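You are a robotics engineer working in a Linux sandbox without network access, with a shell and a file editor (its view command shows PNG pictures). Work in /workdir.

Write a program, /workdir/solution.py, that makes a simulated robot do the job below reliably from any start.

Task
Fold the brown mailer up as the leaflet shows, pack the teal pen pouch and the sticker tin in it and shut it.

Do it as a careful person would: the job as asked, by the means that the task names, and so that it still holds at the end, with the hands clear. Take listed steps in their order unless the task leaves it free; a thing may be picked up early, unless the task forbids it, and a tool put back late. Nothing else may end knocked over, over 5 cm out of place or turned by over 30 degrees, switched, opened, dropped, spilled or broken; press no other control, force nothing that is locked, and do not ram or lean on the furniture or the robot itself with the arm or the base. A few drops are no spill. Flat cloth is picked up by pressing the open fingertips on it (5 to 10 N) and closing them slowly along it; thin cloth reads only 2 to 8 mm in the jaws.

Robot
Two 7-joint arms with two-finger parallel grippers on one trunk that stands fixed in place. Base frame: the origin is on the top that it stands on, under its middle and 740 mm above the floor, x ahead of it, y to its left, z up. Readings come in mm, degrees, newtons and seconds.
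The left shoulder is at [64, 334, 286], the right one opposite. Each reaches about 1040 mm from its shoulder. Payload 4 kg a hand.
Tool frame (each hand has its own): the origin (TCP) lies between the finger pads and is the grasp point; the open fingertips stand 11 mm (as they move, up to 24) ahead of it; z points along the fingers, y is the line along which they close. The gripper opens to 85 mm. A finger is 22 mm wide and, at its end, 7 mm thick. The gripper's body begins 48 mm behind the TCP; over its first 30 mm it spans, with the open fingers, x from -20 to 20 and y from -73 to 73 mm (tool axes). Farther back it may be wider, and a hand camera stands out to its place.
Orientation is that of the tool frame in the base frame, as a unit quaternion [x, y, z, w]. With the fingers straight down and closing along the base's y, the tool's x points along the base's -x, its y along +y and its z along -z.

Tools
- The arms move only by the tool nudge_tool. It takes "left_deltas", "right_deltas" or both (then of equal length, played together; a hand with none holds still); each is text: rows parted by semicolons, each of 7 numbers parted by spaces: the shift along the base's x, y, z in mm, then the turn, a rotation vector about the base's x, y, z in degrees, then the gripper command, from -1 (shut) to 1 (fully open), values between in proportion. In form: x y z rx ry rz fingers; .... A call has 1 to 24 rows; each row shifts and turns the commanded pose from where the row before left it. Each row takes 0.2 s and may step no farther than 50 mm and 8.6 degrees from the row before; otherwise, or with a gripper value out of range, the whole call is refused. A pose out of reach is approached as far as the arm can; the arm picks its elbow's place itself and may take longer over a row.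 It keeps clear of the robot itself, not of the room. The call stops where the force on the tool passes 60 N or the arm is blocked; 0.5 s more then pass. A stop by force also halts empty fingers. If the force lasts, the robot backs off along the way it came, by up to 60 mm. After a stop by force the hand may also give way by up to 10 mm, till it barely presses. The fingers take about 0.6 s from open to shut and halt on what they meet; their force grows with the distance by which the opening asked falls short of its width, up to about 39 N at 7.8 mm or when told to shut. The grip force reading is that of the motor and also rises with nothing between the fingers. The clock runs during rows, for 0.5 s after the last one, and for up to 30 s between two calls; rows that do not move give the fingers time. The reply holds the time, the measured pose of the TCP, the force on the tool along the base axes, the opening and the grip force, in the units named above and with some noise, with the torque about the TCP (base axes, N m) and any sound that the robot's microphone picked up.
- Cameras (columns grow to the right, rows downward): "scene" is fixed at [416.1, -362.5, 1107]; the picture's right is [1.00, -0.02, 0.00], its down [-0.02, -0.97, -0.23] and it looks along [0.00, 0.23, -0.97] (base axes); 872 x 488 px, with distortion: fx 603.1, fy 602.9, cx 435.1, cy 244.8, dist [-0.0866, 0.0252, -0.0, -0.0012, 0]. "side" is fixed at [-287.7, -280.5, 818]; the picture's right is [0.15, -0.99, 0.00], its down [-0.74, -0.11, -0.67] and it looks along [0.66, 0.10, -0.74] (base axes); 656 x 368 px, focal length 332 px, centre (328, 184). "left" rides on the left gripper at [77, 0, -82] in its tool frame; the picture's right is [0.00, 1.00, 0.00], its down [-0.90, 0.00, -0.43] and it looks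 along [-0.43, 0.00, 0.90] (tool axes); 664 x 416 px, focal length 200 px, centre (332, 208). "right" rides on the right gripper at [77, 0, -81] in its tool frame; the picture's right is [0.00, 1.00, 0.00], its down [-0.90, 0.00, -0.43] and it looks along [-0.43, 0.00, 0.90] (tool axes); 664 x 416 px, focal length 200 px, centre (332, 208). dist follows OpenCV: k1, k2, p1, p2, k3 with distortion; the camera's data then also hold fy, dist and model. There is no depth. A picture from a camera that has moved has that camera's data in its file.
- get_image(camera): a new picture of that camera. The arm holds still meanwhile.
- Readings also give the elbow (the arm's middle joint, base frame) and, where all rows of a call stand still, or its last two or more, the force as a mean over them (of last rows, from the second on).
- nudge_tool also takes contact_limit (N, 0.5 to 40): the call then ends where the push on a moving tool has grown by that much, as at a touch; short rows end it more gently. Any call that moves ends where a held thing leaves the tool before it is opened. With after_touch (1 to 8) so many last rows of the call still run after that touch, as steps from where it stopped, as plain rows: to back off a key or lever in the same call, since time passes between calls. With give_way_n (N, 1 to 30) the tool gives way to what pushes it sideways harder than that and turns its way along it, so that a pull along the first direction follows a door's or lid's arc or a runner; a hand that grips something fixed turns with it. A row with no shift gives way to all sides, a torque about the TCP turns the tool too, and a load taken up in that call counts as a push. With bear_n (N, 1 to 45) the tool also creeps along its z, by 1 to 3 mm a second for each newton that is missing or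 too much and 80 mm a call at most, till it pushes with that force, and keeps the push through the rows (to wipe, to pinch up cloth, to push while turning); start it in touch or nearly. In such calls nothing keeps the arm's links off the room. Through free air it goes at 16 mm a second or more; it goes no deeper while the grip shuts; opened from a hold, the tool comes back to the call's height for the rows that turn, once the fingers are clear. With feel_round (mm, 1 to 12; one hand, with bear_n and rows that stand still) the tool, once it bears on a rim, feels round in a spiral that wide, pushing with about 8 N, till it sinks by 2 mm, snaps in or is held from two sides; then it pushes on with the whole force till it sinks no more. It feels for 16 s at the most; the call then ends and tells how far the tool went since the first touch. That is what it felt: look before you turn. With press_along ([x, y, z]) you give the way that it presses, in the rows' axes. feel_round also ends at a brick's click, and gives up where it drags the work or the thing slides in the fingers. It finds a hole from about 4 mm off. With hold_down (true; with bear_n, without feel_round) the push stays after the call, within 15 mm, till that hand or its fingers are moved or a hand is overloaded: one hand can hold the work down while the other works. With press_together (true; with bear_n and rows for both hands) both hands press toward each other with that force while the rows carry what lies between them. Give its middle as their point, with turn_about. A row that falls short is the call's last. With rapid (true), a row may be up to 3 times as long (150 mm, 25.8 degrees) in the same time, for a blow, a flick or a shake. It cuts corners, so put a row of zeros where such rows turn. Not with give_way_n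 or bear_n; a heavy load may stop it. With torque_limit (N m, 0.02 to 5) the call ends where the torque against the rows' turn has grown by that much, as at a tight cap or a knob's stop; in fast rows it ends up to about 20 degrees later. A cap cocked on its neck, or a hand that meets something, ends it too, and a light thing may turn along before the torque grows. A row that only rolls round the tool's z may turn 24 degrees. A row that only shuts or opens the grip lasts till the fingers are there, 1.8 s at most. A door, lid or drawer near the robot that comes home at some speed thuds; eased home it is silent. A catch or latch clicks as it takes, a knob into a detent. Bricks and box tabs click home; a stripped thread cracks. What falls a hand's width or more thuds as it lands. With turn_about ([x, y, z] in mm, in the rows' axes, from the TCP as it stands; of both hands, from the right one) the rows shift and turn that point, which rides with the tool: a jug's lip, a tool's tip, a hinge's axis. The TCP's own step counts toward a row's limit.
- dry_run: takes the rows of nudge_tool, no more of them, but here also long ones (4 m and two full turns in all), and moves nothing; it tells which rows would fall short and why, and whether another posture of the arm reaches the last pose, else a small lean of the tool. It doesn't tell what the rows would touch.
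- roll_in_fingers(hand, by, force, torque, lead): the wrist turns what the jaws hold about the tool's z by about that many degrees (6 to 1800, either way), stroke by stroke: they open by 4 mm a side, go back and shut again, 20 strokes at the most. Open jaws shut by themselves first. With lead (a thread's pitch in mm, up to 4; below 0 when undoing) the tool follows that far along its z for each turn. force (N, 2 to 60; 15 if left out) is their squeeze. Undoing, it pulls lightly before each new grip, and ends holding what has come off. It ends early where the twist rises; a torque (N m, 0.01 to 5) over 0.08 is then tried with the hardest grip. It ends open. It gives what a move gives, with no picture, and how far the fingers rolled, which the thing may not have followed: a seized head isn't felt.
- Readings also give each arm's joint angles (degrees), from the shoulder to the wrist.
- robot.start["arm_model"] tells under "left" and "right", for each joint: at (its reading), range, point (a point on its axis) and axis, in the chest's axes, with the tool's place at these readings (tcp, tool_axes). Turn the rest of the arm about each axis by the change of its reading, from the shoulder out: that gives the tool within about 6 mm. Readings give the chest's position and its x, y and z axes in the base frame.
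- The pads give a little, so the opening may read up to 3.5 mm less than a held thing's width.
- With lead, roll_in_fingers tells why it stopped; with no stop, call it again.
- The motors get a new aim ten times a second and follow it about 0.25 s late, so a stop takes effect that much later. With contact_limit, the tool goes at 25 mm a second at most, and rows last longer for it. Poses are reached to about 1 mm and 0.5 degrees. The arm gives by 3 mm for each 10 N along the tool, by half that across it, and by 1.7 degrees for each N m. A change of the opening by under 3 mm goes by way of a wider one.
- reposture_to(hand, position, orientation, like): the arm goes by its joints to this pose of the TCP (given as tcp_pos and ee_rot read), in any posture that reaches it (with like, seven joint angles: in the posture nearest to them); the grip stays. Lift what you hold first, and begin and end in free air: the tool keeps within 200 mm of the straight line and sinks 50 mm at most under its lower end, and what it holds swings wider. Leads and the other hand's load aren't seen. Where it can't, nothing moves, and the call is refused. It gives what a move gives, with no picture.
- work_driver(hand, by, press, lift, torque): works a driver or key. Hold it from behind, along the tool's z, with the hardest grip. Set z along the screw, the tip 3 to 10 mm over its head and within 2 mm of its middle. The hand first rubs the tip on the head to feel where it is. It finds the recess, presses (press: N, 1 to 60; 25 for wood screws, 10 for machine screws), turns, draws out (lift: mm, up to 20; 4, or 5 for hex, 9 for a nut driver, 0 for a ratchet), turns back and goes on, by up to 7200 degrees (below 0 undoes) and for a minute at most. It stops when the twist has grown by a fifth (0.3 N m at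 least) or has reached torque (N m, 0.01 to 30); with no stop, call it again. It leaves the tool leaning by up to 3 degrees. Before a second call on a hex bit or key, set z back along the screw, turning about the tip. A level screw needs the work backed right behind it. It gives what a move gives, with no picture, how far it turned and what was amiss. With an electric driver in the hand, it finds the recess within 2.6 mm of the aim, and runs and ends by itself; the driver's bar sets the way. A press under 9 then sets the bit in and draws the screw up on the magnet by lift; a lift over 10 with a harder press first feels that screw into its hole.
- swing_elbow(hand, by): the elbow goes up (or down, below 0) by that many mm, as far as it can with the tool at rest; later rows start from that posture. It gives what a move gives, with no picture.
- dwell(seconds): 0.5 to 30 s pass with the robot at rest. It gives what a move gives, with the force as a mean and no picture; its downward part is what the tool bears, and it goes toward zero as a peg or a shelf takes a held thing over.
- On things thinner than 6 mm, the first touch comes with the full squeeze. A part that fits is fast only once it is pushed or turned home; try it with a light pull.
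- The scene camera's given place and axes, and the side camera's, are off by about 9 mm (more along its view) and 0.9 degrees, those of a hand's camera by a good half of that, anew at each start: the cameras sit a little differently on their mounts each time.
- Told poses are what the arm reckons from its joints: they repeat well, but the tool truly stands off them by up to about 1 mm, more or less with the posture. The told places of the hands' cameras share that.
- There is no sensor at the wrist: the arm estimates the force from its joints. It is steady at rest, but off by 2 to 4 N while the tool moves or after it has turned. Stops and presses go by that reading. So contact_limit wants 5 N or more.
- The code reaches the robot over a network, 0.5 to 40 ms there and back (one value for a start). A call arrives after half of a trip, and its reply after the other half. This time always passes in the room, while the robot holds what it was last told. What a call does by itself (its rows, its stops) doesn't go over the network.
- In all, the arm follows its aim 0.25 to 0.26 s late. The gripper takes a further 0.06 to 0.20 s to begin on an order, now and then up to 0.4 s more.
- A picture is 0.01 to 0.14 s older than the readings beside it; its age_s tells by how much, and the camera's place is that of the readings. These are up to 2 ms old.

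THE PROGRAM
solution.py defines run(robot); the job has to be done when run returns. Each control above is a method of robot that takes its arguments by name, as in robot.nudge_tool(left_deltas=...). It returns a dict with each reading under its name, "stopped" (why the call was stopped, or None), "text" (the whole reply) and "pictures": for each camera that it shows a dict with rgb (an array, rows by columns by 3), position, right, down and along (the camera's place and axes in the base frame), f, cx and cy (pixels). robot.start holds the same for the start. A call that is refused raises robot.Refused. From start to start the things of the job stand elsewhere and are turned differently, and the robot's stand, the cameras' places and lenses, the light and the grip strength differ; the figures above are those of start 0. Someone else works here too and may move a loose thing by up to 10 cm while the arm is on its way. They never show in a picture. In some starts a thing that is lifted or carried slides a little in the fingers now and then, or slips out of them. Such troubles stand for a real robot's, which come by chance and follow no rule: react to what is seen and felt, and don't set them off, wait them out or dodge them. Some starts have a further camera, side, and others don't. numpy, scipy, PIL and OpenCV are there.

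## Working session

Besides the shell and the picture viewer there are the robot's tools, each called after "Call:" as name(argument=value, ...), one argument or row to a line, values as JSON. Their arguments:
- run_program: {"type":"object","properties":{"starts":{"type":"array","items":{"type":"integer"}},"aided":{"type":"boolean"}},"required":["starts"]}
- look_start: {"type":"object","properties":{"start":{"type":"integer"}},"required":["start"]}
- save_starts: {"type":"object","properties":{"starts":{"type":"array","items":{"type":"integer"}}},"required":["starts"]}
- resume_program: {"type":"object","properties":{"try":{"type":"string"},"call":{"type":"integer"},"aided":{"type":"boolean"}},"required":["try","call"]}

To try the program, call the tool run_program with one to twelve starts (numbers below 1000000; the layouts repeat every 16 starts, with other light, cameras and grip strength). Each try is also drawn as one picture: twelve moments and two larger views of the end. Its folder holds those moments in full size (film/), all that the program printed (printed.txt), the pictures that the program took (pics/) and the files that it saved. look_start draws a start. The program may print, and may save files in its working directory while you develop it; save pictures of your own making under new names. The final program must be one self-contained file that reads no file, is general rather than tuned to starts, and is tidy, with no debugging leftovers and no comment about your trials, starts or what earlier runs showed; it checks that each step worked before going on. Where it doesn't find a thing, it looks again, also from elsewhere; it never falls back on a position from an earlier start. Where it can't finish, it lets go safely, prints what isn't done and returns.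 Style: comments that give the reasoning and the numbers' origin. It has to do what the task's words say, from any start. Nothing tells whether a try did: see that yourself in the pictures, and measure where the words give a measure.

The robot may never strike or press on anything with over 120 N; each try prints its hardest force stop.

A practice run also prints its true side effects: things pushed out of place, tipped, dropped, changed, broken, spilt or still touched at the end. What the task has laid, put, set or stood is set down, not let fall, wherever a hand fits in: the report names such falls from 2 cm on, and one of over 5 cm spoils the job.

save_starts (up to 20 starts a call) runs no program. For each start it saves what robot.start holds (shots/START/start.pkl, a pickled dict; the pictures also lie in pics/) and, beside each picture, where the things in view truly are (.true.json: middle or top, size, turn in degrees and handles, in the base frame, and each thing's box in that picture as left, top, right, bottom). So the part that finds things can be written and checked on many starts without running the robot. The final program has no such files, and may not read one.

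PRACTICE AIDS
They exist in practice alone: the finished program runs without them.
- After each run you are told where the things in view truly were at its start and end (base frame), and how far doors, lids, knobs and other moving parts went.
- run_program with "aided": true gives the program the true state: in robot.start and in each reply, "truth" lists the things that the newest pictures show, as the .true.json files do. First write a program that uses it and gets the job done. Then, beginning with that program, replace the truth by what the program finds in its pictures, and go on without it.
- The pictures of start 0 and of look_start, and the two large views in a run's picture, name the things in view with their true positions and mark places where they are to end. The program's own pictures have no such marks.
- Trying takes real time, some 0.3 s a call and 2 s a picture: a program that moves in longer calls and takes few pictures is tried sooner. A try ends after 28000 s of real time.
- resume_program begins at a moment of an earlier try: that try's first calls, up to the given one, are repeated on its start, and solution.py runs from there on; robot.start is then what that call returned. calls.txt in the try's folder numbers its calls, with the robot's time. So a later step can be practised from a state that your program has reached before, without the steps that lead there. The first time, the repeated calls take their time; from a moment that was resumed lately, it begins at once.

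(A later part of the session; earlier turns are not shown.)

```bash
cd /workdir && sed -n 50,125p src/70_job.py; cat h_aided.py h_resume.py; cat fake.py; cat lo; cat lg
```

```text
        self.room = self.place = None
        self.folds, self.locked = dict(FLAT), set()
        self.things, self.packed = {}, {}
        self.todo = list(STAGES)
        self.rehearsals, self.costs = {}, {}

    # ------------------------------------------------------------------------ looking

    def robot_balls(self):
        return np.vstack([TRUNK, *map(self.arms.balls, SIDES)])

    def views_of(self, pictures, robot_balls):
        views = [View(camera, pictures[camera], robot_balls, self.colours.get(camera))
                 for camera in CAMERAS]
        self.colours = {view.camera: view.table_colour for view in views}
        self.mounts.apply(views)
        return views

    def look(self):
        pictures = {camera: self.robot.get_image(camera=camera)["pictures"][camera] for camera in CAMERAS}
        return self.views_of(pictures, self.robot_balls())

    def survey(self):
        """Look over the table from high up; the start's pictures fill in what the arms hide."""
        at_start = self.robot_balls()

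        def high(side):
            out = (self.arms.aim[side].p - SHOULDER[side])[:2]
            return self.arms.aim[side]._replace(p=vec(*SHOULDER[side][:2] + out * min(1, 520 / norm(out)), 380))

        self.arms.move({side: [high(side)] for side in SIDES})
        for side in sorted(SIDES, key=lambda s: s * self.arms.aim[s].p[1]):
            self.arms.reposture(side, OVERVIEWS[0][side])
        views = self.look() + self.views_of(self.robot.start["pictures"], at_start)
        place, score = find_blank(views)
        self.place, _ = fit_box(views, place, FLAT, (), self.mounts, (8, 6, 4, 3, 2, 1.4, 1, 1))
        self.room = Room(views)
        for thing in (POUCH, TIN):
            self.things[thing], score = thing.find(views, vec(300, 0), 900, allowed=self.free_table)

    def free_table(self, points):
        return (self.room.on_table(points) > 0) & (self.room.gap(points + 10 * Z) > 35)

    def measure(self, unsure=(), guesses=({},), reach=120):
        """Update the box's place and creases from new pictures; the best of `guesses` counts."""
        place, folds, share = track_box(self.look(), self.place, [{**self.folds, **g} for g in guesses],
                                        sum(map(side_creases, self.locked), []), unsure, reach)
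        if share < 0.45:
            raise Trouble("the box does not look as it should")
        self.place, self.folds = place, folds

    def find(self, thing):
        """Find a thing on the table near where it was, or else anywhere, looking from high up."""
        place, score = thing.find(self.look(), self.things[thing], 130, allowed=self.free_table)
        for overview in OVERVIEWS:
            if score < 0.3:
                self.go(overview)
                place, score = thing.find(self.look(), vec(300, 0), 900, allowed=self.free_table)
        if score < 0.3:
            raise Trouble(f"the {thing.name} is nowhere to be seen")
        self.things[thing] = place
        return place

    # ------------------------------------------------------------------------ getting about

    def clutter(self, but=None):
        """Balls that cover the box and the things on the table."""
        edges = placed(box_edges(self.folds)[::2], self.place)
        balls = [np.c_[edges, np.full(len(edges), 4)]]
        for thing, place in self.things.items():
            if thing is not but:
                balls.append(np.c_[placed(thing.balls()[:, :3], place), thing.balls()[:, 3]])
        return np.vstack(balls)

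    def travel(self, side, goal, held=None, grasp=None):
        """Take a hand through free air to a pose in the base frame."""


import sys,pickle,time,traceback
sys.path.insert(0,'/workdir')
np.set_printoptions(precision=1,suppress=True,linewidth=190)
TN={'front':'front wall','back':'back wall','lid':'lid','tuck':'tuck flap'}
for s_,n_ in ((1,'right'),(-1,'left')):
    for a_,b_ in {'front ear':'front ear','back ear':'back ear','wing':'lid wing','outer':'outer wall','top':'wall top','inner':'inner wall'}.items(): TN[a_,s_]=n_+' '+b_
REF={'back wall':(0,56.6),'front wall':(0,-56.6),'left outer wall':(-98.3,0),'right outer wall':(98.3,0)}
def short(n): return n if isinstance(n,str) else ''.join(w[0] for w in n[0].split())+'+-'[n[1]<0]
def true_place(T):
    t=T['brown mailer']
    A=np.array([(0,0)]+[REF[k] for k in REF if k in T])@[1,1j]; B=np.array([t['centre'][:2]]+[T[k]['pivot'][:2] for k in REF if k in T])@[1,1j]
    r=((B-B.mean())*np.conj(A-A.mean())).sum()+3300*np.exp(1j*np.radians(t['yaw'])); r/=abs(r); c=B.mean()-r*A.mean(); return np.array([c.real,c.imag,np.degrees(np.angle(r))])
class Spy:
    "logs calls and collects truth"
    def __init__(s,robot): s.r=robot; s.start=robot.start; s.Refused=robot.Refused; s.T={}; s.n=0; s.f=open('log.txt','w'); s.job=None; s.pics={}
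    def __getattr__(s,name):
        def call(**kw):
            r=getattr(s.r,name)(**kw); s.n+=1
            if name=='get_image':
                for t in r.get('truth',[]): s.T[t['name'].replace('brown mailer ','')]=t
                p=dict(r['pictures'][kw['camera']]); p['rgb']=cv2.imencode('.png',p['rgb'],[cv2.IMWRITE_PNG_COMPRESSION,1])[1]; s.pics[kw['camera']]=p
            else:
                fr=[f for f in traceback.extract_stack()[:-1] if f.name not in('move','send','work','run','call','wait')and 'solution' in f.filename]
                line='%d %.0fs %s'%(s.n,r['clock'],'>'.join(f.name for f in fr[-2:])+(' '+name if name!='nudge_tool' else ''))
                pl=s.job.place if s.job.place is not None else np.zeros(3)
                for sd,h in ARM.items():
                    R=Rotation.from_quat(r[h+'_ee_rot']).as_matrix(); p=np.array(r[h+'_tcp_pos'])+R[:,2]*tip_length(min(85,r[h+'_width']))
                    line+=' %s%s[%.0f %.0f %.0f] F[%.0f %.0f %.0f] w%.0f'%(h[0],'*' if h+'_deltas' in kw else '',*local(p,pl),*(np.array(r[h+'_wrist_force'])@rot(Z,pl[2])),r[h+'_width'])
                for k,v in r.items():
                    if v and not(k in('text','clock','truth','pictures') or k.startswith(('left_','right_','chest')) or 'joints allow' in k or 'so far' in k): line+=' | %s: %s'%(k[:40],str(v)[:110])
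                s.log(line)
            return r
        return call
    def log(s,*a): print(*a,file=s.f,flush=True)
class Dev(Job):
    looks=0
    def look(self):
        self.robot.T={}; views=Job.look(self); self.looks+=1
        rec=dict(pictures=dict(self.robot.pics),reply={k:v for k,v in self.arms.reply.items() if k not in('pictures','truth')},T=self.robot.T,place=self.place,folds=dict(self.folds),errors=self.mounts.errors,colours=self.colours,n=self.robot.n,
                 by='>'.join(f.name for f in traceback.extract_stack()[-4:-1]),stage=self.todo[0].name if self.todo else 'end')
        pickle.dump(rec,open('look%02d.pkl'%self.looks,'wb')); return views
    def measure(self,*a,**k):
        before=self.place
        try: Job.measure(self,*a,**k)
        finally:
            T=self.robot.T; tf={k:T[n]['now'] for k,n in TN.items() if n in T}; last=getattr(self,'last',FLAT); self.last={**last,**tf}; t=T.get('brown mailer')
            self.robot.log('LOOK',self.looks,self.place.round().astype(int),'moved %.0f'%apart(self.place,before),*(['err',self.place-true_place(T)]+['tilt',t['tilt'],t['centre'][2]]*(t['tilt']>0 or t['centre'][2]>2) if t else []),
              ' '.join('%s=%.0f(%.0f)'%(short(k),tf[k],self.folds[k]) for k in tf if abs(tf[k]-last[k])>2.5 or abs(tf[k]-self.folds[k])>8) if T else ' '.join('%s=(%.0f)'%(short(k),self.folds[k]) for k in (a[0] if a else ())))
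    def find(self,thing):
        place=self.things[thing]; got=Job.find(self,thing); t=self.robot.T.get({POUCH:'teal pen pouch',TIN:'sticker tin'}[thing])
        self.robot.log('SIGHT',self.looks,thing.name,'expected',place,'seen',got,'true',t and (t['centre'],t['yaw'],t['tilt'])); return got
    def recover(self,stage):
        self.robot.log('TROUBLE',sys.exc_info()[1]); Job.recover(self,stage)
    def prepare(self):
        st=self.todo[0]; self.robot.log('=====',st.name); self.tries=getattr(self,'tries',[])+[st.name]
        if self.tries.count(st.name)>2: raise SystemError('third try')
        pickle.dump((self.robot.n,{k:v for k,v in vars(self).items() if k in('colours','place','folds')},vars(self.room),vars(self.mounts),{t.name:p for t,p in self.things.items()},{t.name:p for t,p in self.packed.items()},len(self.todo)),open('state%03d.pkl'%self.robot.n,'wb'))
        return Job.prepare(self)
    def plan(self):
        p=Job.plan(self); self.robot.log('PLAN',' '.join('%+d'%s+(str(q.astype(int)) if i==0 or apart(q,p[i-1][2])>0 else '') for i,(_,s,q) in enumerate(p))); return p
    def transfer(self,thing,side,grasp,source,target,base):
        self.robot.log('TRANSFER',thing.name,side,grasp.p,grasp.R[:,2],source,target,base); Job.transfer(self,thing,side,grasp,source,target,base)
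def run(robot):
    spy=Spy(robot); job=spy.job=Dev(spy)
    try: job.work(); print('DONE',job.arms.reply['clock'])
    except Exception as e: print('FAIL',job.todo[0].name,spy.n,repr(e)); spy.log(traceback.format_exc())


import glob,os
def restore(robot,run,call):
    "a Dev job in the state of an earlier try"
    spy=Spy(robot); spy.n=call; job=spy.job=Dev(spy); d='/workdir/runs/'+run
    f=[f for f in sorted(glob.glob(d+'/state*.pkl')) if int(f[-7:-4])<=call][-1]
    n,vs,room,mounts,things,packed,left=pickle.load(open(f,'rb'))
    vars(job).update(vs); job.room=Room.__new__(Room); vars(job.room).update(room); vars(job.mounts).update(mounts)
    by={t.name:t for t in (POUCH,TIN)}; job.things={by[k]:v for k,v in things.items()}; job.packed={by[k]:v for k,v in packed.items()}; job.todo=STAGES[len(STAGES)-left:]
    job.locked={s for s in SIDES if job.folds['inner',s]==90}
    for s in SIDES:
        if job.arms.read(s,'width')<13: job.arms.aim[s]=job.arms.aim[s].jaws(0)
    return job
def show(job,*names,cams=('scene',),save=None,tag='',adopt=False):
    "print true creases"
    spy=job.robot; spy.T={}
    for c in cams:
        r=spy.get_image(camera=c)
        if save is not None: cv2.imwrite('x%s_%s.png'%(save,c),r['pictures'][c]['rgb'][...,::-1])
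    T=spy.T
    if adopt:
        job.place=true_place(T); job.folds.update({k:T[n]['now'] for k,n in TN.items() if n in T})
    print(spy.n,tag,' '.join('%s=%s'%(short(k),'%.0f'%T[TN[k]]['now'] if TN[k] in T else '?') for k in names),open('log.txt').read().strip().split('\n')[-1].split(' ',3)[-1][:150])
def verbose(job,names,cams):
    "print the true creases after every move"
    move=job.move
    def m(*a,**k): move(*a,**k); show(job,*names,cams=cams)
    job.move=m
"kinematic fake robot: checks the logic of the planner offline"
from data import *
from sol import *
import sol,time,sys
class Fake:
    Refused=KeyError
    def __init__(s):
        s.P={sd:tip(380,sd*260,390,cam=0,w=85) for sd in SIDES}; s.t=0; s.job=None; s.start=s.reply(); s.worst={}
    def reply(s):
        r=dict(stopped=None,clock=s.t,heard='click')
        for sd,h in ARM.items():
            p=s.P[sd]; r.update({h+'_tcp_pos':p.p,h+'_ee_rot':Rotation.from_matrix(p.R).as_quat(),h+'_width':max(p.w,3),h+'_elbow':upright_elbow(sd,p.drawn(HAND).p),h+'_wrist_force':0*Z})
        return r
    def dwell(s,seconds): s.t+=seconds; return s.reply()
    def nudge_tool(s,**kw):
        import traceback; who='>'.join([f.name for f in traceback.extract_stack()[:-1] if f.name not in('move','send','work','go','<module>')][-3:])
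        rows={sd:[list(map(float,l.split())) for l in kw[h+'_deltas'].split(';')] for sd,h in ARM.items() if h+'_deltas' in kw}
        for rr in zip(*rows.values()):
            for sd,r in zip(rows,rr):
                r=np.array(r); assert norm(r[:3])<=50 and norm(r[3:6])<=8.6; p=s.P[sd]; s.P[sd]=Pose(p.p+r[:3],rot(r[3:6],norm(r[3:6]))@p.R,(r[6]+1)*42.5)
                st=s.job.room.strain(sd,*hand_shape(s.P[sd]))
                if st>.7: s.worst['strain '+who]=max(round(st,1),s.worst.get('strain '+who,0))
            a,b=(arm_balls(sd,s.P[sd]) for sd in SIDES); g=least_gap(a[:,:3],a[:,3],b); s.t+=.2
            if g<0: s.worst['gap '+who]=min(round(g),s.worst.get('gap '+who,0))
        s.t+=.5; return s.reply()
class J(Job):
    def survey(s): pass
    def measure(s,*a): pass
    def find(s,thing): return s.things[thing].copy()
    def look(s): pass
    def listen(s): return 2
    def check_held(s,*a): pass
    def transfer(s,thing,side,grasp,source,target,base):
        print('  T',thing.name[-5:],side,'y%.0f lean%.0f'%(grasp.p[1],atan2(grasp.R[1,2],-grasp.R[2,2])),source.astype(int),target.astype(int),end=''); Job.transfer(s,thing,side,grasp,source,target,base)
    def make_way_for(s,hold,path): print('  S',len(s.todo),list(hold),path[-1].astype(int),end=''); Job.make_way_for(s,hold,path)
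R=pickle.load(open('rooms2.pkl','rb'))
for i in map(int,sys.argv[1:]):
    t=time.time(); f=Fake(); j=f.job=J(f); T=truth(i); j.room=R[i][0]; j.place=T['box']; j.things={POUCH:T['pouch'],TIN:T['tin']}; print('==',i,end='')
    try: j.work()
    except Trouble as e: print('TROUBLE',e)
    print('\n   %.0fs sim, %.0fs cpu'%(f.t,time.time()-t),{k:float(v) for k,v in f.worst.items()})
#!/bin/bash
# lo RUN START: compact overview (only looks with news)
python3 - "$@" <<'P'
import sys,glob,re
for st in sys.argv[2:]:
    f=glob.glob('/workdir/runs/*%s_start%s/log.txt'%(sys.argv[1],st))[0]; n=0; out='#### %s'%st
    for l in open(f):
        l=l.rstrip()
        m=re.match(r'(\d+) \d+s (\S*)',l)
        if m:
            n=m[1]
            if '|' in l: out+=' {%s %s}'%(n,l.split('|',1)[1].replace('stopped: stopped in','').replace('heard:','').strip()[:60])
        elif l.startswith('====='): out+='\n%s %s:'%(n,l[6:].replace('fold the ',''))
        elif l.startswith('LOOK'):
            m=re.match(r'LOOK (\d+) \[(.*?)\] moved (\d+) (?:err \[(.*?)\])?(.*)',l+' '); e=[float(x) for x in (m[4] or '0').split()]
            if m[5].strip() or int(m[3])>4 or max(map(abs,e))>2: out+=' L%s%s%s %s;'%(m[1],' mv'+m[3] if int(m[3])>4 else '',' ERR%s'%e if max(map(abs,e))>2 else '',m[5].strip())
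        elif l.startswith(('TROUBLE','SIGHT','TRANSFER')): out+='\n    '+re.sub(r'\s+',' ',l).replace('.0','').replace('. ',' ')[:170]
    print(out)
P
#!/bin/bash
# lg RUN START [pattern|a,b] : overview or call range
f=$(ls -d /workdir/runs/*$1_start$2)/log.txt
if [ -z "$3" ]; then grep -E "^[A-Z=]|\|" $f | cut -c1-${W:-200}; else awk -v a=$3 -v b=$4 '$1+0>0{n=$1+0} n>=a&&n<=b' $f | cut -c1-${W:-230}; fi
```

```bash
cd /workdir && cat src/40_vision.py src/45_track.py
```

```text
# ---------------------------------------------------------------------------- seeing

CAMERAS = ("scene", "left", "right")


def ball_chain(start, end, radius):
    """Balls (x, y, z, radius) that cover a rod."""
    count = int(norm(end - start) / radius) + 2
    return np.c_[np.linspace(start, end, count), np.full(count, radius)]


# The robot's own fixed parts: the arms' columns, the trunk's foot, its bracket and its pole.
TRUNK = np.vstack([ball_chain(SHOULDER[s] * (1, 1, 0), SHOULDER[s], 50) for s in SIDES]
                  + [ball_chain(vec(0, 0, 50), vec(0, 0, 110), 46),
                     ball_chain(vec(-40, 0, 130), vec(-80, 0, 130), 36),
                     ball_chain(vec(0, 0, 130), vec(0, 0, 900), 22)])


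class View:
    """One picture with its camera, and which of its pixels are not hidden by the robot.

    Card and table top differ little in brightness, but card is redder. `red` is a mix of the
    log colour ratios in which the wood's grain cancels; it is 0 for the table, about 1 for
    flat card, up to 4 for card in shade and more for the floor. `warm` is 1 for the table and
    near 0 for anything grey."""

    def __init__(self, camera, picture, robot_balls, table_colour=None):
        self.camera = camera
        self.told = np.array(picture["position"], float)
        self.axes = np.array([picture[k] for k in ("right", "down", "along")], float)
        self.focal = vec(picture["f"], picture.get("fy", picture["f"]))
        self.centre = vec(picture["cx"], picture["cy"])
        self.dist = np.array(picture.get("dist", np.zeros(5)), float)
        self.error = np.zeros(6)  # how the camera sits off its told pose: shift, then turn

        logs = np.log(cv2.GaussianBlur(np.float32(picture["rgb"]), (0, 0), 0.7) + 4)
        red_green, green_blue = logs[..., 0] - logs[..., 1], logs[..., 1] - logs[..., 2]
        red = 32 * red_green - 13 * green_blue
        self.light = logs[..., 1]
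        self.free = self.not_behind(robot_balls)
        if table_colour is None:  # most of what is light and yellowish is table top
            wood = (self.free > 0.5) & (abs(green_blue - 0.29) < 0.13) & (abs(red - 1) < 3)
            wood &= self.light > 4.3
            table_colour = [np.percentile(c[wood] if wood.any() else c, 40)
                            for c in (red, green_blue, self.light)]
        self.table_colour = table_colour
        self.red = red - table_colour[0]
        self.warm = 1 + (green_blue - table_colour[1]) / 0.24
        self.light = self.light - table_colour[2]

    def not_behind(self, balls):
        height, width = self.light.shape
        pixels = grid(np.arange(1.5, height, 4), np.arange(1.5, width, 4))[:, ::-1]
        flat = cv2.undistortPoints(((pixels - self.centre) / self.focal)[:, None], np.eye(3),
                                   self.dist)[:, 0]
        rays = unit(np.c_[flat, np.ones(len(flat))]) @ self.axes
        to_ball, radius = balls[:, :3] - self.told, balls[:, 3] + 3
        tangent = norm(to_ball) ** 2 - radius ** 2
        hit = rays @ to_ball[tangent > 0].T > np.sqrt(tangent[tangent > 0])
        return cv2.resize(np.float32(~hit.any(1)).reshape(-1, len(np.arange(1.5, width, 4))),
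                          (width, height))

    @property
    def position(self):
        return self.told + self.error[:3] @ self.axes

    def project(self, points):
        """Pixels of points in the base frame; far outside the picture if behind the camera."""
        seen = (points - self.position) @ (self.axes.T @ rot(self.error[3:], norm(self.error[3:])))
        flat = np.clip(seen[..., :2] / np.maximum(seen[..., 2:], 1e-3), -3, 3)
        if self.dist.any():
            k1, k2, p1, p2, k3 = self.dist
            r2 = np.minimum(norm(flat)[..., None] ** 2, 2.5)
            skew = vec(p2, p1)
            flat = flat * (1 + r2 * (k1 + r2 * (k2 + r2 * k3)) + 2 * (flat @ skew)[..., None])
            flat += r2 * skew
        return flat * self.focal + self.centre

    @staticmethod
    def sample(image, pixels):
        return ndimage.map_coordinates(image, np.moveaxis(pixels[..., ::-1], -1, 0), order=1)

    def wood(self):
        """Table top or flat card."""
        return (abs(self.warm - 1.1) < 0.65) & (abs(self.red - 0.3) < 1.7)

    def card(self):
        return self.wood() * np.clip(self.red + 0.1, 0, 1)

    def floor(self):
        return (self.warm > 1.9) | (self.red > 3)

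    def paper(self):
        return (self.warm < 0.6) * np.clip((self.light + 0.8) / 0.7, 0, 1)

    def teal(self):
        return self.red < -8

    def tin(self):
        """Grey, and better still black: the tin's rim and its label."""
        return (self.warm < 0.6) * (self.red > -8) * np.clip(0.4 - self.light, 0.2, 1)


def evidence_map(views, evidence, xs, ys, z):
    """The mean of evidence(view), over the views that see them, for a level grid of points."""
    points = grid(xs, ys, [z])
    total, seen = 0, 0.3
    for view in views:
        pixels = view.project(points)
        free = view.sample(view.free, pixels)
        total = total + free * view.sample(np.float32(evidence(view)), pixels)
        seen = seen + free
    return np.float32(total / seen).reshape(len(xs), len(ys))


def locate(views, is_thing, inside, outside, middle, reach, cell, yaws, allowed=None):
    """The place (x, y, yaw) within `reach` of `middle` where the points `inside` look most like
    a thing and the points `outside` least, and how well they do (1 at best, 0 by chance)."""
    points = np.vstack([inside, outside])
    weights = np.r_[np.full(len(inside), 0.5 / len(inside)),
                    np.full(len(outside), -0.5 / len(outside))]
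    xs, ys = (np.arange(m - reach, m + reach, cell) for m in middle[:2])
    maps = {z: evidence_map(views, lambda view: 2.0 * is_thing(view) - 1, xs, ys, z)
            for z in np.unique(points[:, 2])}
    half = int(norm(points[:, :2]).max() / cell) + 2
    mask = allowed(grid(xs, ys, [0])).reshape(len(xs), len(ys)) if allowed else True
    best = -2, None
    for yaw in yaws:
        cells = np.round(placed(points, (0, 0, yaw))[:, :2] / cell).astype(int) + half
        score = 0
        for z, level in maps.items():
            kernel = np.zeros((2 * half + 1, 2 * half + 1), np.float32)
            np.add.at(kernel, tuple(cells[points[:, 2] == z].T), weights[points[:, 2] == z])
            score = score + cv2.filter2D(level, -1, kernel, borderType=cv2.BORDER_CONSTANT)
        score = np.where(mask, cv2.GaussianBlur(score, (0, 0), 1), -1)
        i, j = np.unravel_index(score.argmax(), score.shape)
        if score[i, j] > best[0]:
            best = score[i, j], vec(xs[i], ys[j], yaw)
    return best[::-1]


def find_blank(views):
    """Roughly where the flat blank lies: card inside its outline, none in a band around it."""
    points = grid(np.arange(-270, 271, 6), np.arange(-150, 296, 6), [HALF_CARD])
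    column, row = (points[:, :2].astype(int) + 300).T
    gap = ndimage.distance_transform_edt(LABELS < 0)[row, column]
    return locate(views, View.card, points[gap == 0], points[(gap > 4) & (gap < 30)],
                  (350, 0), 850, 5, np.arange(-180, 180, 3))


# The leaflet's stand: half its size, where its face meets the table, and how far back the
# face goes for each mm of height.
LEAFLET_HALF, LEAFLET_FRONT, LEAFLET_SLOPE = vec(210, 97, 133), -90, 0.51


def find_leaflet(views, on_table):
    """Where the leaflet stands: white along the border of its face and not just beyond."""
    def face(across, heights):
        across, height = grid(across, heights).T
        return np.c_[across, LEAFLET_FRONT + LEAFLET_SLOPE * height, np.maximum(height, 10)]

    across, heights = np.arange(-195, 196, 15), (10, 70, 130, 190, 255)
    inside = np.vstack([face(across, (10, 255)), face((-198, -185, 185, 198), heights)])
    outside = np.vstack([face(across, (-40, 285)), face((-240, -225, 225, 240), heights)])
    return locate(views, View.paper, inside, outside, (200, 0), 900, 8, np.arange(-180, 180, 4),
                  lambda points: on_table(points) > 110)


def find_table(views):
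    """The table's four edges as (outward direction, distance from the origin, is it a wall).
    The top is the rectangle that holds the most wood and the least else. An edge counts as a
    wall unless the floor shows right behind it."""
    steps = np.arange(-1300, 1300, 8)
    points = grid(steps, steps)
    wood = evidence_map(views, lambda v: 1.5 * v.wood() - 0.5 - 4 * v.floor(),
                        steps, steps, 0).ravel()
    floor = evidence_map(views, lambda v: v.floor() - 0.4, steps, steps, 0).ravel()
    wood /= 1 + (norm(points) / 800) ** 4  # far off, doors and shelves pass for wood
    points, wood, floor = points[wood != 0], wood[wood != 0], floor[wood != 0]

    def rectangle(angle):
        outward = np.array([(cos(angle + 90 * k), sin(angle + 90 * k)) for k in range(4)])
        distance, limit, wall = outward @ points.T, np.full(4, 300.0), [True] * 4
        for k in (0, 2, 1, 3) * 2:
            lane = (distance[k - 1] < limit[k - 1]) & (distance[k - 3] < limit[k - 3])
            lane &= distance[k] >= 0
            limit[k] = np.bincount(distance[k, lane].astype(int), wood[lane], 1).cumsum().argmax() + 4
            wall[k] = floor[lane & (abs(distance[k] - limit[k] - 90) < 70)].sum() <= 0
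        return wood[(distance.T < limit).all(1)].sum(), list(zip(outward, limit, wall))

    rough = max(range(-45, 45, 5), key=lambda angle: rectangle(angle)[0])
    return max(map(rectangle, range(rough - 3, rough + 4)), key=lambda found: found[0])[1]


class Thing(namedtuple("Thing", "name width length corner height looks yaws symmetry leans")):
    """A flat thing with rounded corners. In its own frame x runs across it and y along it."""

    def outline(self, grow, z):
        """Points around it, `grow` outside its rim."""
        core = vec(self.width, self.length, 0) / 2 - self.corner * vec(1, 1, 0)
        angles = np.arange(5, 360, 10)
        outward = np.c_[cos(angles), sin(angles), 0 * angles]
        radius = self.corner + grow
        flanks = grid((-core[0] - radius, core[0] + radius), np.arange(-core[1], core[1], 6), [0])
        return np.vstack([np.sign(outward) * core + radius * outward, flanks]) + z * Z

    def balls(self):
        """Balls (x, y, z, radius) that cover it."""
        end = (self.length - self.width) / 2 * Y
        return ball_chain(self.height / 2 * Z - end, self.height / 2 * Z + end, self.width / 2)

    def find(self, views, middle, reach, base=0, yaws=None, allowed=None):
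        """Its place and score (see `locate`), if it lies at the height `base`."""
        top = base + self.height - 2
        inside = np.vstack([self.outline(grow, top) for grow in (-2, -5, -8, -11)])
        outside = np.vstack([self.outline(grow, top) for grow in (3, 6, 10, 14)])
        yaws = self.yaws if yaws is None else yaws
        place, _ = locate(views, self.looks, inside, outside, middle, reach + self.length, 4,
                          yaws, lambda points: (norm(points[:, :2] - middle[:2]) < reach)
                          & (allowed(points) if allowed else True))
        return locate(views, self.looks, inside, outside, place, self.length / 2 + 30, 1,
                      place[2] + (np.arange(-5, 6) if len(self.yaws) > 1 else vec(0)))


POUCH = Thing("pen pouch", 52, 135, 18, 22, View.teal, range(0, 180, 6), 180, (-12, 0, 12))
TIN = Thing("sticker tin", 50, 50, 25, 17, View.tin, range(1), 10, (0, 12, 25))


# ---------------------------------------------------------------------------- measuring the box

EDGE_IS_CREASE = EDGE_NEXT == np.array(
    [NAMES.index(panel.parent) if panel.parent else -2 for panel in PANELS.values()])[EDGE_PANEL]
EDGE_IS_CUT = ~EDGE_IS_CREASE & np.array(
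    [beyond < 0 or PANELS[NAMES[beyond]].parent != NAMES[own]
     for own, beyond in zip(EDGE_PANEL, EDGE_NEXT)])


def carried_by(name):
    """The numbers of a panel and of all that hang on it."""
    children = [child for child in NAMES if PANELS[child].parent == name]
    return sum(map(carried_by, children), [NAMES.index(name)])


class Outline:
    """The edges of the box that a view should show: where, and which way is out of the card."""

    def __init__(self, view, place, folds, panels=None):
        R, t = panel_frames(folds)
        bent = np.array([abs(folds[name]) > 25 for name in NAMES])[EDGE_PANEL]
        wanted = EDGE_IS_CUT | EDGE_IS_CREASE & bent
        index = np.flatnonzero(wanted if panels is None else wanted & np.isin(EDGE_PANEL, panels))
        own, points = EDGE_PANEL[index], box_edges(folds)[index]
        camera = local(view.position, place)
        outward, face = np.einsum("nij,nj->ni", R[own], EDGE_OUT[index]), R[own, :, 2]
        across = unit(np.cross(np.cross(face, outward), points - camera))
        across *= np.sign((across * outward).sum(1))[:, None]
        # Of the two corners of a cut edge, the outer one in the picture bounds the card.
        corner = HALF_CARD * face * np.sign((face * across).sum(1))[:, None]
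        points = points + corner

        # Follow each line of sight in each panel's flat frame to see whether the panel is in it.
        start = np.einsum("pji,pj->pi", R, camera - t)[:, None]
        sight = (points + across - camera) @ R
        part = (HALF_CARD - start[..., 2]) / (sight[..., 2] + 1e-9)
        numbers = np.arange(len(NAMES))[:, None]
        hidden = (panel_at(start + part[..., None] * sight) == numbers) & (numbers != own)
        hidden &= (part > 0) & (part < 1 - 4 / norm(sight))

        pixels = view.project(placed(points, place))
        shown = ~hidden.any(0) & (view.sample(view.free, pixels) > 0.99)
        self.view, self.index, self.corner = view, index[shown], corner[shown]
        self.pixels = pixels[shown]
        self.normal = unit(view.project(placed(points + across, place)) - pixels)[shown]
        along = view.project(placed(points + np.cross(face, outward), place)) - pixels
        self.along = unit(along[shown])
        self.normal = unit(self.normal - self.along * (self.normal * self.along).sum(1)[:, None])
        # Creases are rounded, and edges seen end on fill few pixels: both count for less.
        self.weight = np.where(EDGE_IS_CUT[self.index], 1, 0.5) * np.minimum(norm(along[shown]) * 2, 1)

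    def offsets(self, edges, place):
        """How many pixels outward the edges move if the box or the camera is changed."""
        pixels = self.view.project(placed(edges[self.index] + self.corner, place))
        return ((pixels - self.pixels) * self.normal).sum(1)

    def match(self, sigma):
        """For each edge, the offset of the nearest step in the picture that has card on its
        inner side, and how well (0 to 1) that step agrees within about `sigma` pixels."""
        view = self.view
        steps = np.arange(-np.ceil(2.5 * sigma) - 4, np.ceil(2.5 * sigma) + 5)
        pixels = (self.pixels[:, None, None] + steps[:, None, None] * self.normal[:, None, None]
                  + vec(-3, -1.5, 0, 1.5, 3)[:, None] * self.along[:, None, None])
        red, light, free = (view.sample(c, pixels).mean(2) for c in (view.red, view.light, view.free))
        red_step, light_step = (3.4 * ndimage.gaussian_filter1d(c, 0.8, order=1, mode="nearest")
                                for c in (red, light))
        # Colour is noisy in the dark; the wood's grain stays under a step of 0.2 in brightness.
        strength = np.hypot(red_step * np.exp(np.minimum(light, 0)), light_step / 0.3)
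        before, peak, after = strength[:, 2:-4], strength[:, 3:-3], strength[:, 4:-2]
        tallest = ndimage.maximum_filter1d(strength, 5)[:, 3:-3]
        where = steps[3:-3] + np.clip((after - before) / (4 * peak - 2 * (before + after) + 1e-6), -1, 1)
        vote = (peak >= tallest) * np.clip(2.5 * peak - 0.75, 0, 1) * (free[:, :-6] * free[:, 6:] > 0.9)
        vote *= np.clip(2 * np.maximum(red[:, 1:-5], red[:, 2:-4]), 0, 1)
        vote *= np.exp(-0.5 * (where / sigma) ** 2)
        best = np.arange(len(vote)), vote.argmax(1)
        return where[best], vote[best]


def agreement(views, place, folds, panels=None, sigma=1.5):
    """How many of the expected edges the pictures bear out, and how many are expected."""
    outlines = [Outline(view, place, folds, panels) for view in views]
    return (sum(outline.match(sigma)[1] @ outline.weight for outline in outlines),
            sum(outline.weight.sum() for outline in outlines))


class Mounts:
    """How each camera sits off its told pose (see View.error), and how surely that is known.
    The first spreads are those of the robot's description; the flat blank is the test chart."""

    def __init__(self):
        self.errors = np.zeros(6 * len(CAMERAS))
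        self.certainty = np.diag(np.kron((2, 1, 1), (3, 3, 6, 0.3, 0.3, 0.3)) ** -2.0)

    def apply(self, views):
        for view in views:
            view.error = self.errors.reshape(-1, 6)[CAMERAS.index(view.camera)]


def fit_box(views, place, folds, free=(), mounts=None, sigmas=(4, 3, 2, 1.4, 1, 1)):
    """Least squares on the edges for the box's place and the creases `free`; `mounts`, if
    given, are improved along with them. The edges are sought ever more narrowly."""
    first = 3 + len(free)
    prior = state = np.r_[place, [folds[name] for name in free], mounts.errors if mounts else []]
    certainty = np.diag(np.r_[20, 20, np.full(len(state) - 2, 6.0)] ** -2)
    if mounts:
        certainty[first:, first:] = mounts.certainty

    def unpack(values):
        if mounts:
            mounts.errors = values[first:]
            mounts.apply(views)
        return values[:3], {**folds, **dict(zip(free, values[3:first]))}

    for sigma in sigmas:
        outlines = [Outline(view, *unpack(state)) for view in views]
        miss, vote = map(np.concatenate, zip(*(outline.match(sigma) for outline in outlines)))
        weight = vote * np.concatenate([outline.weight for outline in outlines])
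        slopes = []
        for nudge in 0.1 * np.eye(len(state)):
            nudged_place, nudged_folds = unpack(state + nudge)
            edges = box_edges(nudged_folds)
            slopes.append(np.concatenate([o.offsets(edges, nudged_place) for o in outlines]))
        slopes = np.array(slopes) / 0.1
        total = slopes * weight @ slopes.T + certainty
        state = state + np.linalg.solve(total, slopes * weight @ miss + certainty @ (prior - state))
    if mounts:
        mounts.certainty = np.linalg.inv(np.linalg.inv(total)[first:, first:])
    return unpack(state)


def scan_crease(views, place, folds, name, angles):
    """The one of `angles` at which the pictures best bear out a panel's edges."""
    def support(angle):
        found, expected = agreement(views, place, {**folds, name: angle}, carried_by(name), 2.5)
        return found - 0.35 * expected - 0.02 * abs(angle - folds[name])

    return float(max(angles, key=support))


def likely_places(views, place, folds, reach, turn, count):
    """A few places within `reach` and `turn` of `place` where the box's edges fall on steps of
    the right direction in the pictures."""
    shifts = np.arange(-reach, reach + 1, 4)
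    axes = place[0] + shifts, place[1] + shifts, place[2] + np.arange(-turn, turn + 1, 2)
    places = grid(*axes)
    score = np.zeros(len(places))
    for view in views:
        outline = Outline(view, place, folds)
        slopes = [np.array(np.gradient(cv2.GaussianBlur(c, (0, 0), 1.2))) * 4.2 * scale for c, scale
                  in ((view.red, np.exp(np.minimum(view.light, 0))), (view.light, 1 / 0.3))]
        direction = np.round(atan2(*outline.normal.T[::-1]) / 30) % 6
        points = box_edges(folds)[outline.index] + outline.corner
        for k in range(6):
            strength = np.hypot(*(sin(30 * k) * down + cos(30 * k) * right for down, right in slopes))
            steps = np.float32(np.clip(2.5 * strength - 1, 0, 1) * np.clip(4 * view.red, 0, 1))
            steps = cv2.GaussianBlur(steps, (0, 0), 1.5) - 0.7 * cv2.GaussianBlur(steps, (0, 0), 10)
            steps *= view.free
            for point, weight in zip(points[direction == k][::2], outline.weight[direction == k][::2]):
                score += weight * view.sample(steps, view.project(placed([point], places)[:, 0]))
    peaks = ndimage.maximum_filter(score.reshape(list(map(len, axes))), 5).ravel() == score
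    return places[peaks][np.argsort(-score[peaks])[:count]]


def track_box(views, place, guesses, fixed, unsure, reach):
    """The box's place and creases, and the share of its edges that the pictures bear out (0.6 to
    0.8 if right, under 0.4 by chance). The creases are near those of one of the `guesses`, except
    that `unsure` ones may be anywhere. If the box is not at `place` it is sought within `reach`."""
    def fitted(start, folds):
        free = [name for name in NAMES if name in unsure or abs(folds[name]) > 4 and name not in fixed]
        state = fit_box(views, start, folds, free, sigmas=(7, 5, 3.5, 2.5, 1.7, 1.2, 1))
        found, expected = agreement(views, *state)
        return *state, found / (expected + 20)

    states = [fitted(place, folds) for folds in guesses]
    if max(share for _, _, share in states) < 0.53:
        states += [fitted(start, folds) for folds in guesses
                   for start in likely_places(views, place, folds, reach, 32, 4)]
    place, folds, share = max(states, key=lambda state: state[2])
    for name in unsure:
        folds[name] = scan_crease(views, place, folds, name, np.arange(-18, 121, 3))
    return fitted(place, folds) if unsure else (place, folds, share)
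```

```bash
cd /workdir && cat x.py; ls runs | tail -12; W=250 ./lg 038 111 1 200 | head -90
```

```text
def run(robot):
    spy=Spy(robot); job=spy.job=Dev(spy); job.survey(); NM={POUCH:'teal pen pouch',TIN:'sticker tin'}
    def held(thing,side):
        spy.T={}; r=spy.get_image(camera=ARM[side]); t=spy.T.get(NM[thing]); p=job.arms.pose(side)
        out.append('%s w%.0f t%s'%(((np.array(t['centre'])-p.p)@p.R).round().astype(int) if t else None,p.w,t and t['tilt']))
        Job.check_held(job,thing,side)
    job.check_held=held
    for k in range(2):
        for thing in (POUCH,TIN):
            out=[]
            try:
                here=np.r_[job.things[thing][:2],0,70][None]
                job.transfer(thing,*job.best_parking(thing,here)[1:],0)
            except Trouble as e:
                out.append(str(e)[:90]); job.let_go(SIDES); job.go(OVERVIEWS[0]); job.find(thing)
            print(thing.name[-3:],spy.n,*out)
036_start7
037_start3
038_start101
038_start102
038_start104
038_start105
038_start107
038_start109
038_start110
038_start111
038_start113
038_start114
1 1s survey l*[424 177 370] F[1 -0 0] w85 r*[487 -242 369] F[1 1 -0] w85
2 10s survey>reposture reposture_to l[380 260 390] F[-1 -1 -2] w85 r[487 -241 369] F[-1 3 1] w85
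3 19s survey>reposture reposture_to l[380 260 390] F[-1 -1 -3] w85 r[380 -260 390] F[3 4 3] w85
TRANSFER pen pouch 1 [ 0.  40.2 31.3] [ 0.  -0.3 -1. ] [ 188.5 -293.5    9. ] [ 325. -435.    0.] 0
7 25s make_way>travel l[143 -233 390] F[-0 0 -3] w85 r*[-314 -59 260] F[-0 -6 2] w40
8 31s transfer>travel l*[-199 203 87] F[-1 1 -2] w72 r[-314 -58 260] F[0 -5 4] w40
9 31s transfer>travel l*[-199 202 87] F[-1 1 -2] w72 r[-314 -58 260] F[0 -5 4] w40
SIGHT 2 pen pouch expected [ 188.5 -293.5    9. ] seen [ 186. -297.   10.] true ([186.0, -298.0, 11.0], 10.0, 0)
13 33s transfer>transfer l*[-201 207 17] F[-1 1 -2] w72 r[-314 -58 260] F[-1 -5 4] w40
14 35s transfer>transfer l*[-202 208 12] F[-1 1 -2] w52 r[-314 -59 260] F[-1 -5 5] w40
15 36s transfer>transfer l*[-203 208 27] F[1 -0 -2] w52 r[-314 -59 260] F[-0 -4 5] w40
17 38s transfer>travel l*[-351 121 24] F[-0 1 -2] w0 r[-314 -58 260] F[-1 -4 4] w40 | stopped: stopped in row 8 (left hand): the held thing left the tool; the commanded pose is now the measured one | stopped in row 8 (left hand): the held thing left 
18 39s transfer>travel l*[-395 154 24] F[-1 2 -2] w0 r*[-314 -59 261] F[-1 -5 2] w40
20 40s let_go l*[-395 154 24] F[-1 2 -2] w24 r*[-314 -59 265] F[-0 -5 2] w64
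21 41s let_go l*[-379 144 91] F[-0 -0 -1] w24 r*[-314 -59 335] F[-0 -5 3] w64
22 47s go>travel l*[143 -232 389] F[0 1 -3] w85 r[-314 -59 335] F[1 -6 4] w64
23 49s go>travel l[143 -232 389] F[0 1 -3] w85 r*[-303 34 390] F[-1 -5 4] w85
SIGHT 3 pen pouch expected [ 186. -297.   10.] seen [ 267.5 -320.5    9. ] true ([263.0, -325.0, 11.0], 10.0, 0)
TRANSFER sticker tin 1 [ 0.  -5.4 29.1] [ 0.   0.3 -1. ] [271. 239.  30.] [325. 510.  90.] 0
27 52s transfer>travel l*[178 -129 85] F[0 0 -4] w70 r[-303 34 390] F[-1 -5 3] w85
SIGHT 4 sticker tin expected [271. 239.   0.] seen [270. 238.   0.] true ([270.0, 236.0, 9.0], 99.0, 0)
31 54s transfer>transfer l*[178 -128 14] F[1 1 -2] w70 r[-303 34 390] F[-0 -5 3] w85
32 55s transfer>transfer l*[180 -128 10] F[2 1 -2] w50 r[-303 34 390] F[0 -6 3] w85
33 56s transfer>transfer l*[179 -128 25] F[2 1 -3] w50 r[-303 34 390] F[0 -6 3] w85
35 59s transfer>travel l*[386 -314 24] F[-0 1 -2] w50 r[-303 34 390] F[-0 -6 1] w85
40 60s transfer>transfer l*[386 -315 10] F[0 1 2] w50 r[-303 34 390] F[-1 -5 1] w85
42 62s transfer>transfer l*[385 -315 10] F[0 1 -2] w55 r[-303 34 390] F[-0 -5 1] w85
43 63s transfer>transfer l*[385 -314 100] F[0 2 -4] w55 r[-303 34 390] F[-1 -5 1] w85
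TRANSFER pen pouch -1 [  0.  -10.2  29.7] [ 0.   0.5 -0.9] [ 267.5 -320.5    9. ] [ 290. -540.  120.] 0
44 67s transfer>travel l[385 -314 99] F[0 3 -3] w55 r*[-300 163 86] F[1 -4 2] w72
SIGHT 6 pen pouch expected [ 267.5 -320.5    9. ] seen [ 263. -327.   10.] true ([263.0, -325.0, 11.0], 10.0, 0)
48 69s transfer>transfer l[385 -314 99] F[0 3 -3] w55 r*[-300 174 25] F[1 2 24] w76
49 71s transfer>transfer l[385 -314 99] F[0 3 -3] w55 r*[-298 171 22] F[0 -0 34] w53
50 72s transfer>transfer l[385 -314 99] F[-0 2 -3] w55 r*[-299 169 27] F[-0 -3 10] w0 | stopped: stopped in row 2 (right hand): the held thing left the tool; the commanded pose is now the measured one | stopped in row 2 (right hand): the held thing l
51 73s transfer>transfer l*[385 -315 100] F[-0 3 -3] w55 r*[-299 169 27] F[-5 -1 26] w0
53 74s let_go l*[384 -317 107] F[-0 2 -3] w79 r*[-299 169 27] F[-1 -3 4] w24
54 75s let_go l*[374 -332 175] F[2 0 -3] w79 r*[-331 181 84] F[-0 -4 2] w24
55 78s go>travel l*[143 -234 389] F[0 1 -2] w85 r[-331 181 84] F[1 -3 3] w24
56 83s go>travel l[143 -233 389] F[-0 -0 -2] w85 r*[-304 34 389] F[-0 -4 2] w85
SIGHT 7 pen pouch expected [ 263. -327.   10.] seen [ 242.5 -324.5  173. ] true ([238.0, -329.0, 11.0], -7.0, 0)
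TRANSFER sticker tin 1 [ 0.  -5.4 29.1] [ 0.   0.3 -1. ] [325. 510.  90.] [325. 300. 150.] 0
60 86s transfer>travel l*[385 -316 83] F[-0 0 -3] w70 r[-304 34 390] F[-2 -6 3] w85
SIGHT 8 sticker tin expected [325. 510.  90.] seen [326. 511.   0.] true ([325.0, 510.0, 9.0], 158.0, 0)
64 88s transfer>transfer l*[386 -318 14] F[1 1 -1] w70 r[-304 34 390] F[-2 -6 2] w85
65 89s transfer>transfer l*[385 -316 9] F[1 1 -2] w50 r[-304 34 389] F[-2 -7 2] w85
66 90s transfer>transfer l*[385 -317 24] F[0 0 -4] w50 r[-304 34 389] F[-1 -7 2] w85
68 93s transfer>travel l*[205 -207 24] F[0 2 -2] w50 r[-304 34 389] F[-2 -6 3] w85
73 94s transfer>transfer l*[205 -206 9] F[-0 1 -1] w50 r[-304 34 389] F[-1 -6 3] w85
75 95s transfer>transfer l*[205 -206 10] F[-0 2 -2] w55 r[-304 34 389] F[-2 -5 3] w85
76 97s transfer>transfer l*[206 -206 100] F[-0 0 -2] w55 r[-304 34 389] F[-2 -6 3] w85
```

```bash
cd /workdir && ls runs/038_start111 runs/038_start111/pics | head -60; cat runs/038_start111/printed.txt; sed -n 44,52p runs/038_start111/calls.txt | cut -c1-400; W=200 ./lg 038 109 1 200 | cut -c1-130| head -70; ./lg 038 110
```

```text
runs/038_start111:
calls.txt
film
film.png
log.txt
look01.pkl
look02.pkl
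look03.pkl
look04.pkl
look05.pkl
look06.pkl
look07.pkl
look08.pkl
look09.pkl
pics
printed.txt
solution.py

runs/038_start111/pics:
000_left.json
000_left.png
000_right.json
000_right.png
000_scene.json
000_scene.png
000_side.json
000_side.png
006_scene.json
006_scene.png
007_left.json
007_left.png
008_right.json
008_right.png
014_scene.json
014_scene.png
015_left.json
015_left.png
016_right.json
016_right.png
020_left.json
020_left.png
024_left.json
024_left.png
030_scene.json
030_scene.png
031_left.json
031_left.png
032_right.json
032_right.png
034_scene.json
034_scene.png
035_left.json
035_left.png
036_right.json
036_right.png
040_left.json
040_left.png
043_left.json
043_left.png
044_scene.json
uch 26 [34  0 30] w52 t1 [-76  62  17] w0 t0 the pen pouch is not in the fingers
tin 43 [ 2  0 21] w50 t0 [ 1  0 21] w50 t1 [ 1  0 21] w50 t0
uch 59 [ 9 19 37] w0 t0 the pen pouch is not in the fingers
tin 76 [ 0  0 22] w50 t0 [-1  0 21] w50 t0 [-2  0 21] w50 t0
44 67.4 s nudge_tool
45 67.5 s get_image
46 67.5 s get_image
47 67.5 s get_image
48 69.2 s nudge_tool
49 70.8 s nudge_tool
50 72.4 s nudge_tool
51 73.1 s nudge_tool
52 73.1 s get_image
1 1s survey l*[372 -45 369] F[-2 0 1] w85 r*[207 -781 369] F[2 -0 -2] w85
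2 9s survey>reposture reposture_to l[380 260 390] F[-4 3 -2] w85 r[207 -781 369] F[-1 -0 -1] w85
3 14s survey>reposture reposture_to l[380 260 390] F[-4 2 -4] w85 r[380 -259 390] F[6 -2 -4] w85
TRANSFER pen pouch -1 [ 0.   0.  31.4] [ 0.  0. -1.] [ 180.5 -600.5  148. ] [ 290. -680.  330.] 0
7 22s transfer>travel l[367 -230 390] F[5 4 -4] w85 r*[-434 144 86] F[-2 -5 -3] w72
SIGHT 2 pen pouch expected [ 180.5 -600.5  148. ] seen [ 178. -602.  150.] true ([177.0, -606.0, 11.0], -32.0, 0)
11 24s transfer>transfer l[367 -230 390] F[4 5 -3] w85 r*[-435 147 16] F[-2 -5 -4] w72
12 25s transfer>transfer l[367 -230 390] F[4 5 -3] w85 r*[-435 147 11] F[-1 -4 -4] w52
13 26s transfer>transfer l[367 -230 390] F[5 4 -5] w85 r*[-436 146 26] F[-1 -4 -6] w52
15 32s transfer>travel l[367 -230 390] F[4 4 -4] w85 r*[-530 59 25] F[-0 -1 -3] w52
16 33s transfer>travel l[367 -230 390] F[4 5 -4] w85 r*[-535 55 26] F[-0 -0 -2] w52
17 35s travel>raise_elbow swing_elbow l[367 -230 390] F[4 5 -5] w85 r[-535 55 26] F[-2 -2 -3] w52
22 36s transfer>transfer l[367 -230 390] F[3 5 -4] w85 r*[-534 56 11] F[-2 -2 1] w52
24 37s transfer>transfer l[367 -230 390] F[3 5 -4] w85 r*[-534 55 12] F[-1 -2 -2] w57
25 39s transfer>transfer l[367 -230 390] F[4 4 -4] w85 r*[-534 55 102] F[-1 -1 -1] w57
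TRANSFER sticker tin 1 [ 0.  -5.4 29.1] [ 0.   0.3 -1. ] [118. 112.  10.] [255. 160.   0.] 0
26 42s transfer>travel l*[275 58 83] F[2 2 -2] w70 r[-534 55 102] F[-2 -2 -2] w57
SIGHT 4 sticker tin expected [118. 112.   0.] seen [117. 112.   0.] true ([120.0, 110.0, 9.0], 75.0, 0)
30 44s transfer>transfer l*[276 58 14] F[4 3 0] w70 r[-534 55 102] F[-1 -2 -3] w57
31 45s transfer>transfer l*[277 58 9] F[4 4 -2] w50 r[-534 55 102] F[-2 -1 -3] w57
32 46s transfer>transfer l*[277 58 24] F[3 3 -2] w50 r[-534 55 102] F[-2 -1 -2] w57
34 48s transfer>travel l*[295 -87 24] F[4 4 -2] w50 r[-534 55 102] F[-1 -1 -3] w57
39 49s transfer>transfer l*[294 -87 9] F[3 3 1] w50 r[-534 55 102] F[-0 -1 -2] w57
41 50s transfer>transfer l*[294 -87 10] F[3 4 0] w56 r[-534 55 102] F[-1 -1 -2] w57
42 52s transfer>transfer l*[294 -86 100] F[4 4 -3] w56 r[-534 55 102] F[-1 -1 -2] w57
TRANSFER pen pouch -1 [ 0.   0.  31.4] [ 0.  0. -1.] [ 290. -680.  330.] [ 150. -680.    0.] 0
43 54s transfer>travel l[294 -86 100] F[4 4 -3] w56 r*[-534 54 85] F[-1 -2 -1] w72
SIGHT 6 pen pouch expected [ 290. -680.  330.] seen [ 288.5 -680.5  149. ] true ([290.0, -680.0, 11.0], 149.0, 0)
47 56s transfer>transfer l[294 -86 100] F[2 4 -3] w56 r*[-534 56 15] F[-3 -3 -1] w72
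48 58s transfer>transfer l[294 -86 100] F[3 4 -2] w56 r*[-534 56 11] F[-2 -3 -0] w52
49 59s transfer>transfer l[294 -86 100] F[3 4 -2] w56 r*[-535 56 25] F[-2 -0 -4] w52
51 61s transfer>travel l[294 -86 100] F[3 2 -0] w56 r*[-504 191 26] F[-2 -3 -4] w41
53 62s let_go l*[292 -86 106] F[4 2 0] w80 r*[-504 190 29] F[-3 -4 -2] w65
54 63s let_go l*[274 -83 175] F[4 3 -2] w80 r*[-504 191 100] F[-1 -3 -4] w65
55 67s go>travel l*[367 -229 389] F[4 4 -5] w85 r[-504 190 100] F[-2 -3 -4] w65
56 71s go>travel l[367 -229 389] F[2 4 -4] w85 r*[-142 -121 390] F[-2 -5 -3] w85
SIGHT 7 pen pouch expected [ 288.5 -680.5  329. ] seen [ 153. -672.    0.] true ([151.0, -678.0, 11.0], 180.0, 0)
TRANSFER sticker tin 1 [ 0.  -5.4 29.1] [ 0.   0.3 -1. ] [255. 160.   0.] [290. 300. 120.] 0
60 75s transfer>travel l*[295 -86 84] F[2 3 -1] w70 r[-142 -121 390] F[-4 -4 -2] w85
SIGHT 8 sticker tin expected [255. 160.   0.] seen [255. 159.   0.] true ([256.0, 157.0, 9.0], 65.0, 0)
64 77s transfer>transfer l*[294 -86 14] F[2 4 1] w70 r[-142 -121 390] F[-4 -5 -3] w85
65 78s transfer>transfer l*[295 -87 9] F[2 5 0] w50 r[-142 -121 390] F[-3 -5 -2] w85
66 79s transfer>transfer l*[295 -86 24] F[5 3 -2] w50 r[-142 -121 390] F[-2 -6 -3] w85
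68 84s transfer>travel l*[424 -150 24] F[4 3 -4] w50 r[-142 -121 390] F[-1 -5 -5] w85
73 85s transfer>transfer l*[424 -151 9] F[3 5 2] w50 r[-142 -121 390] F[-1 -5 -5] w85
75 86s transfer>transfer l*[424 -151 10] F[4 4 -3] w56 r[-142 -121 390] F[-1 -5 -4] w85
76 88s transfer>transfer l*[425 -151 101] F[3 3 -4] w56 r[-142 -121 390] F[-2 -5 -3] w85
TRANSFER pen pouch 1 [ 0.  -5.3 31.3] [ 0.   0.3 -1. ] [ 72.5 544.5 164. ] [185. 650. 240.] 0
SIGHT 2 pen pouch expected [ 72.5 544.5 164. ] seen [ 72. 545. 164.] true ([72.0, 545.0, 11.0], 164.0, 0)
TRANSFER sticker tin 1 [  0.  -10.4  27.5] [ 0.   0.5 -0.9] [ 35. -70.  60.] [185. -85.  90.] 0
SIGHT 4 sticker tin expected [ 35. -70.   0.] seen [  36. -133.    0.] true ([37.0, -133.0, 9.0], -142.0, 0)
SIGHT 5 sticker tin expected [  36. -133.   60.] seen [  34. -135.    0.] true ([37.0, -133.0, 9.0], -142.0, 0)
TRANSFER pen pouch 1 [ 0.   0.  31.4] [ 0.  0. -1.] [185. 650. 240.] [325. 650. 180.] 0
SIGHT 6 pen pouch expected [185. 650. 240.] seen [183.5 648.5  59. ] true ([184.0, 650.0, 11.0], -120.0, 0)
TRANSFER sticker tin 1 [ 0.   5.4 29.1] [ 0.  -0.3 -1. ] [  34. -135.  280.] [ 185. -120.  270.] 0
SIGHT 8 sticker tin expected [  34. -135.    0.] seen [  38. -135.    0.] true ([37.0, -133.0, 9.0], -142.0, 0)
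```

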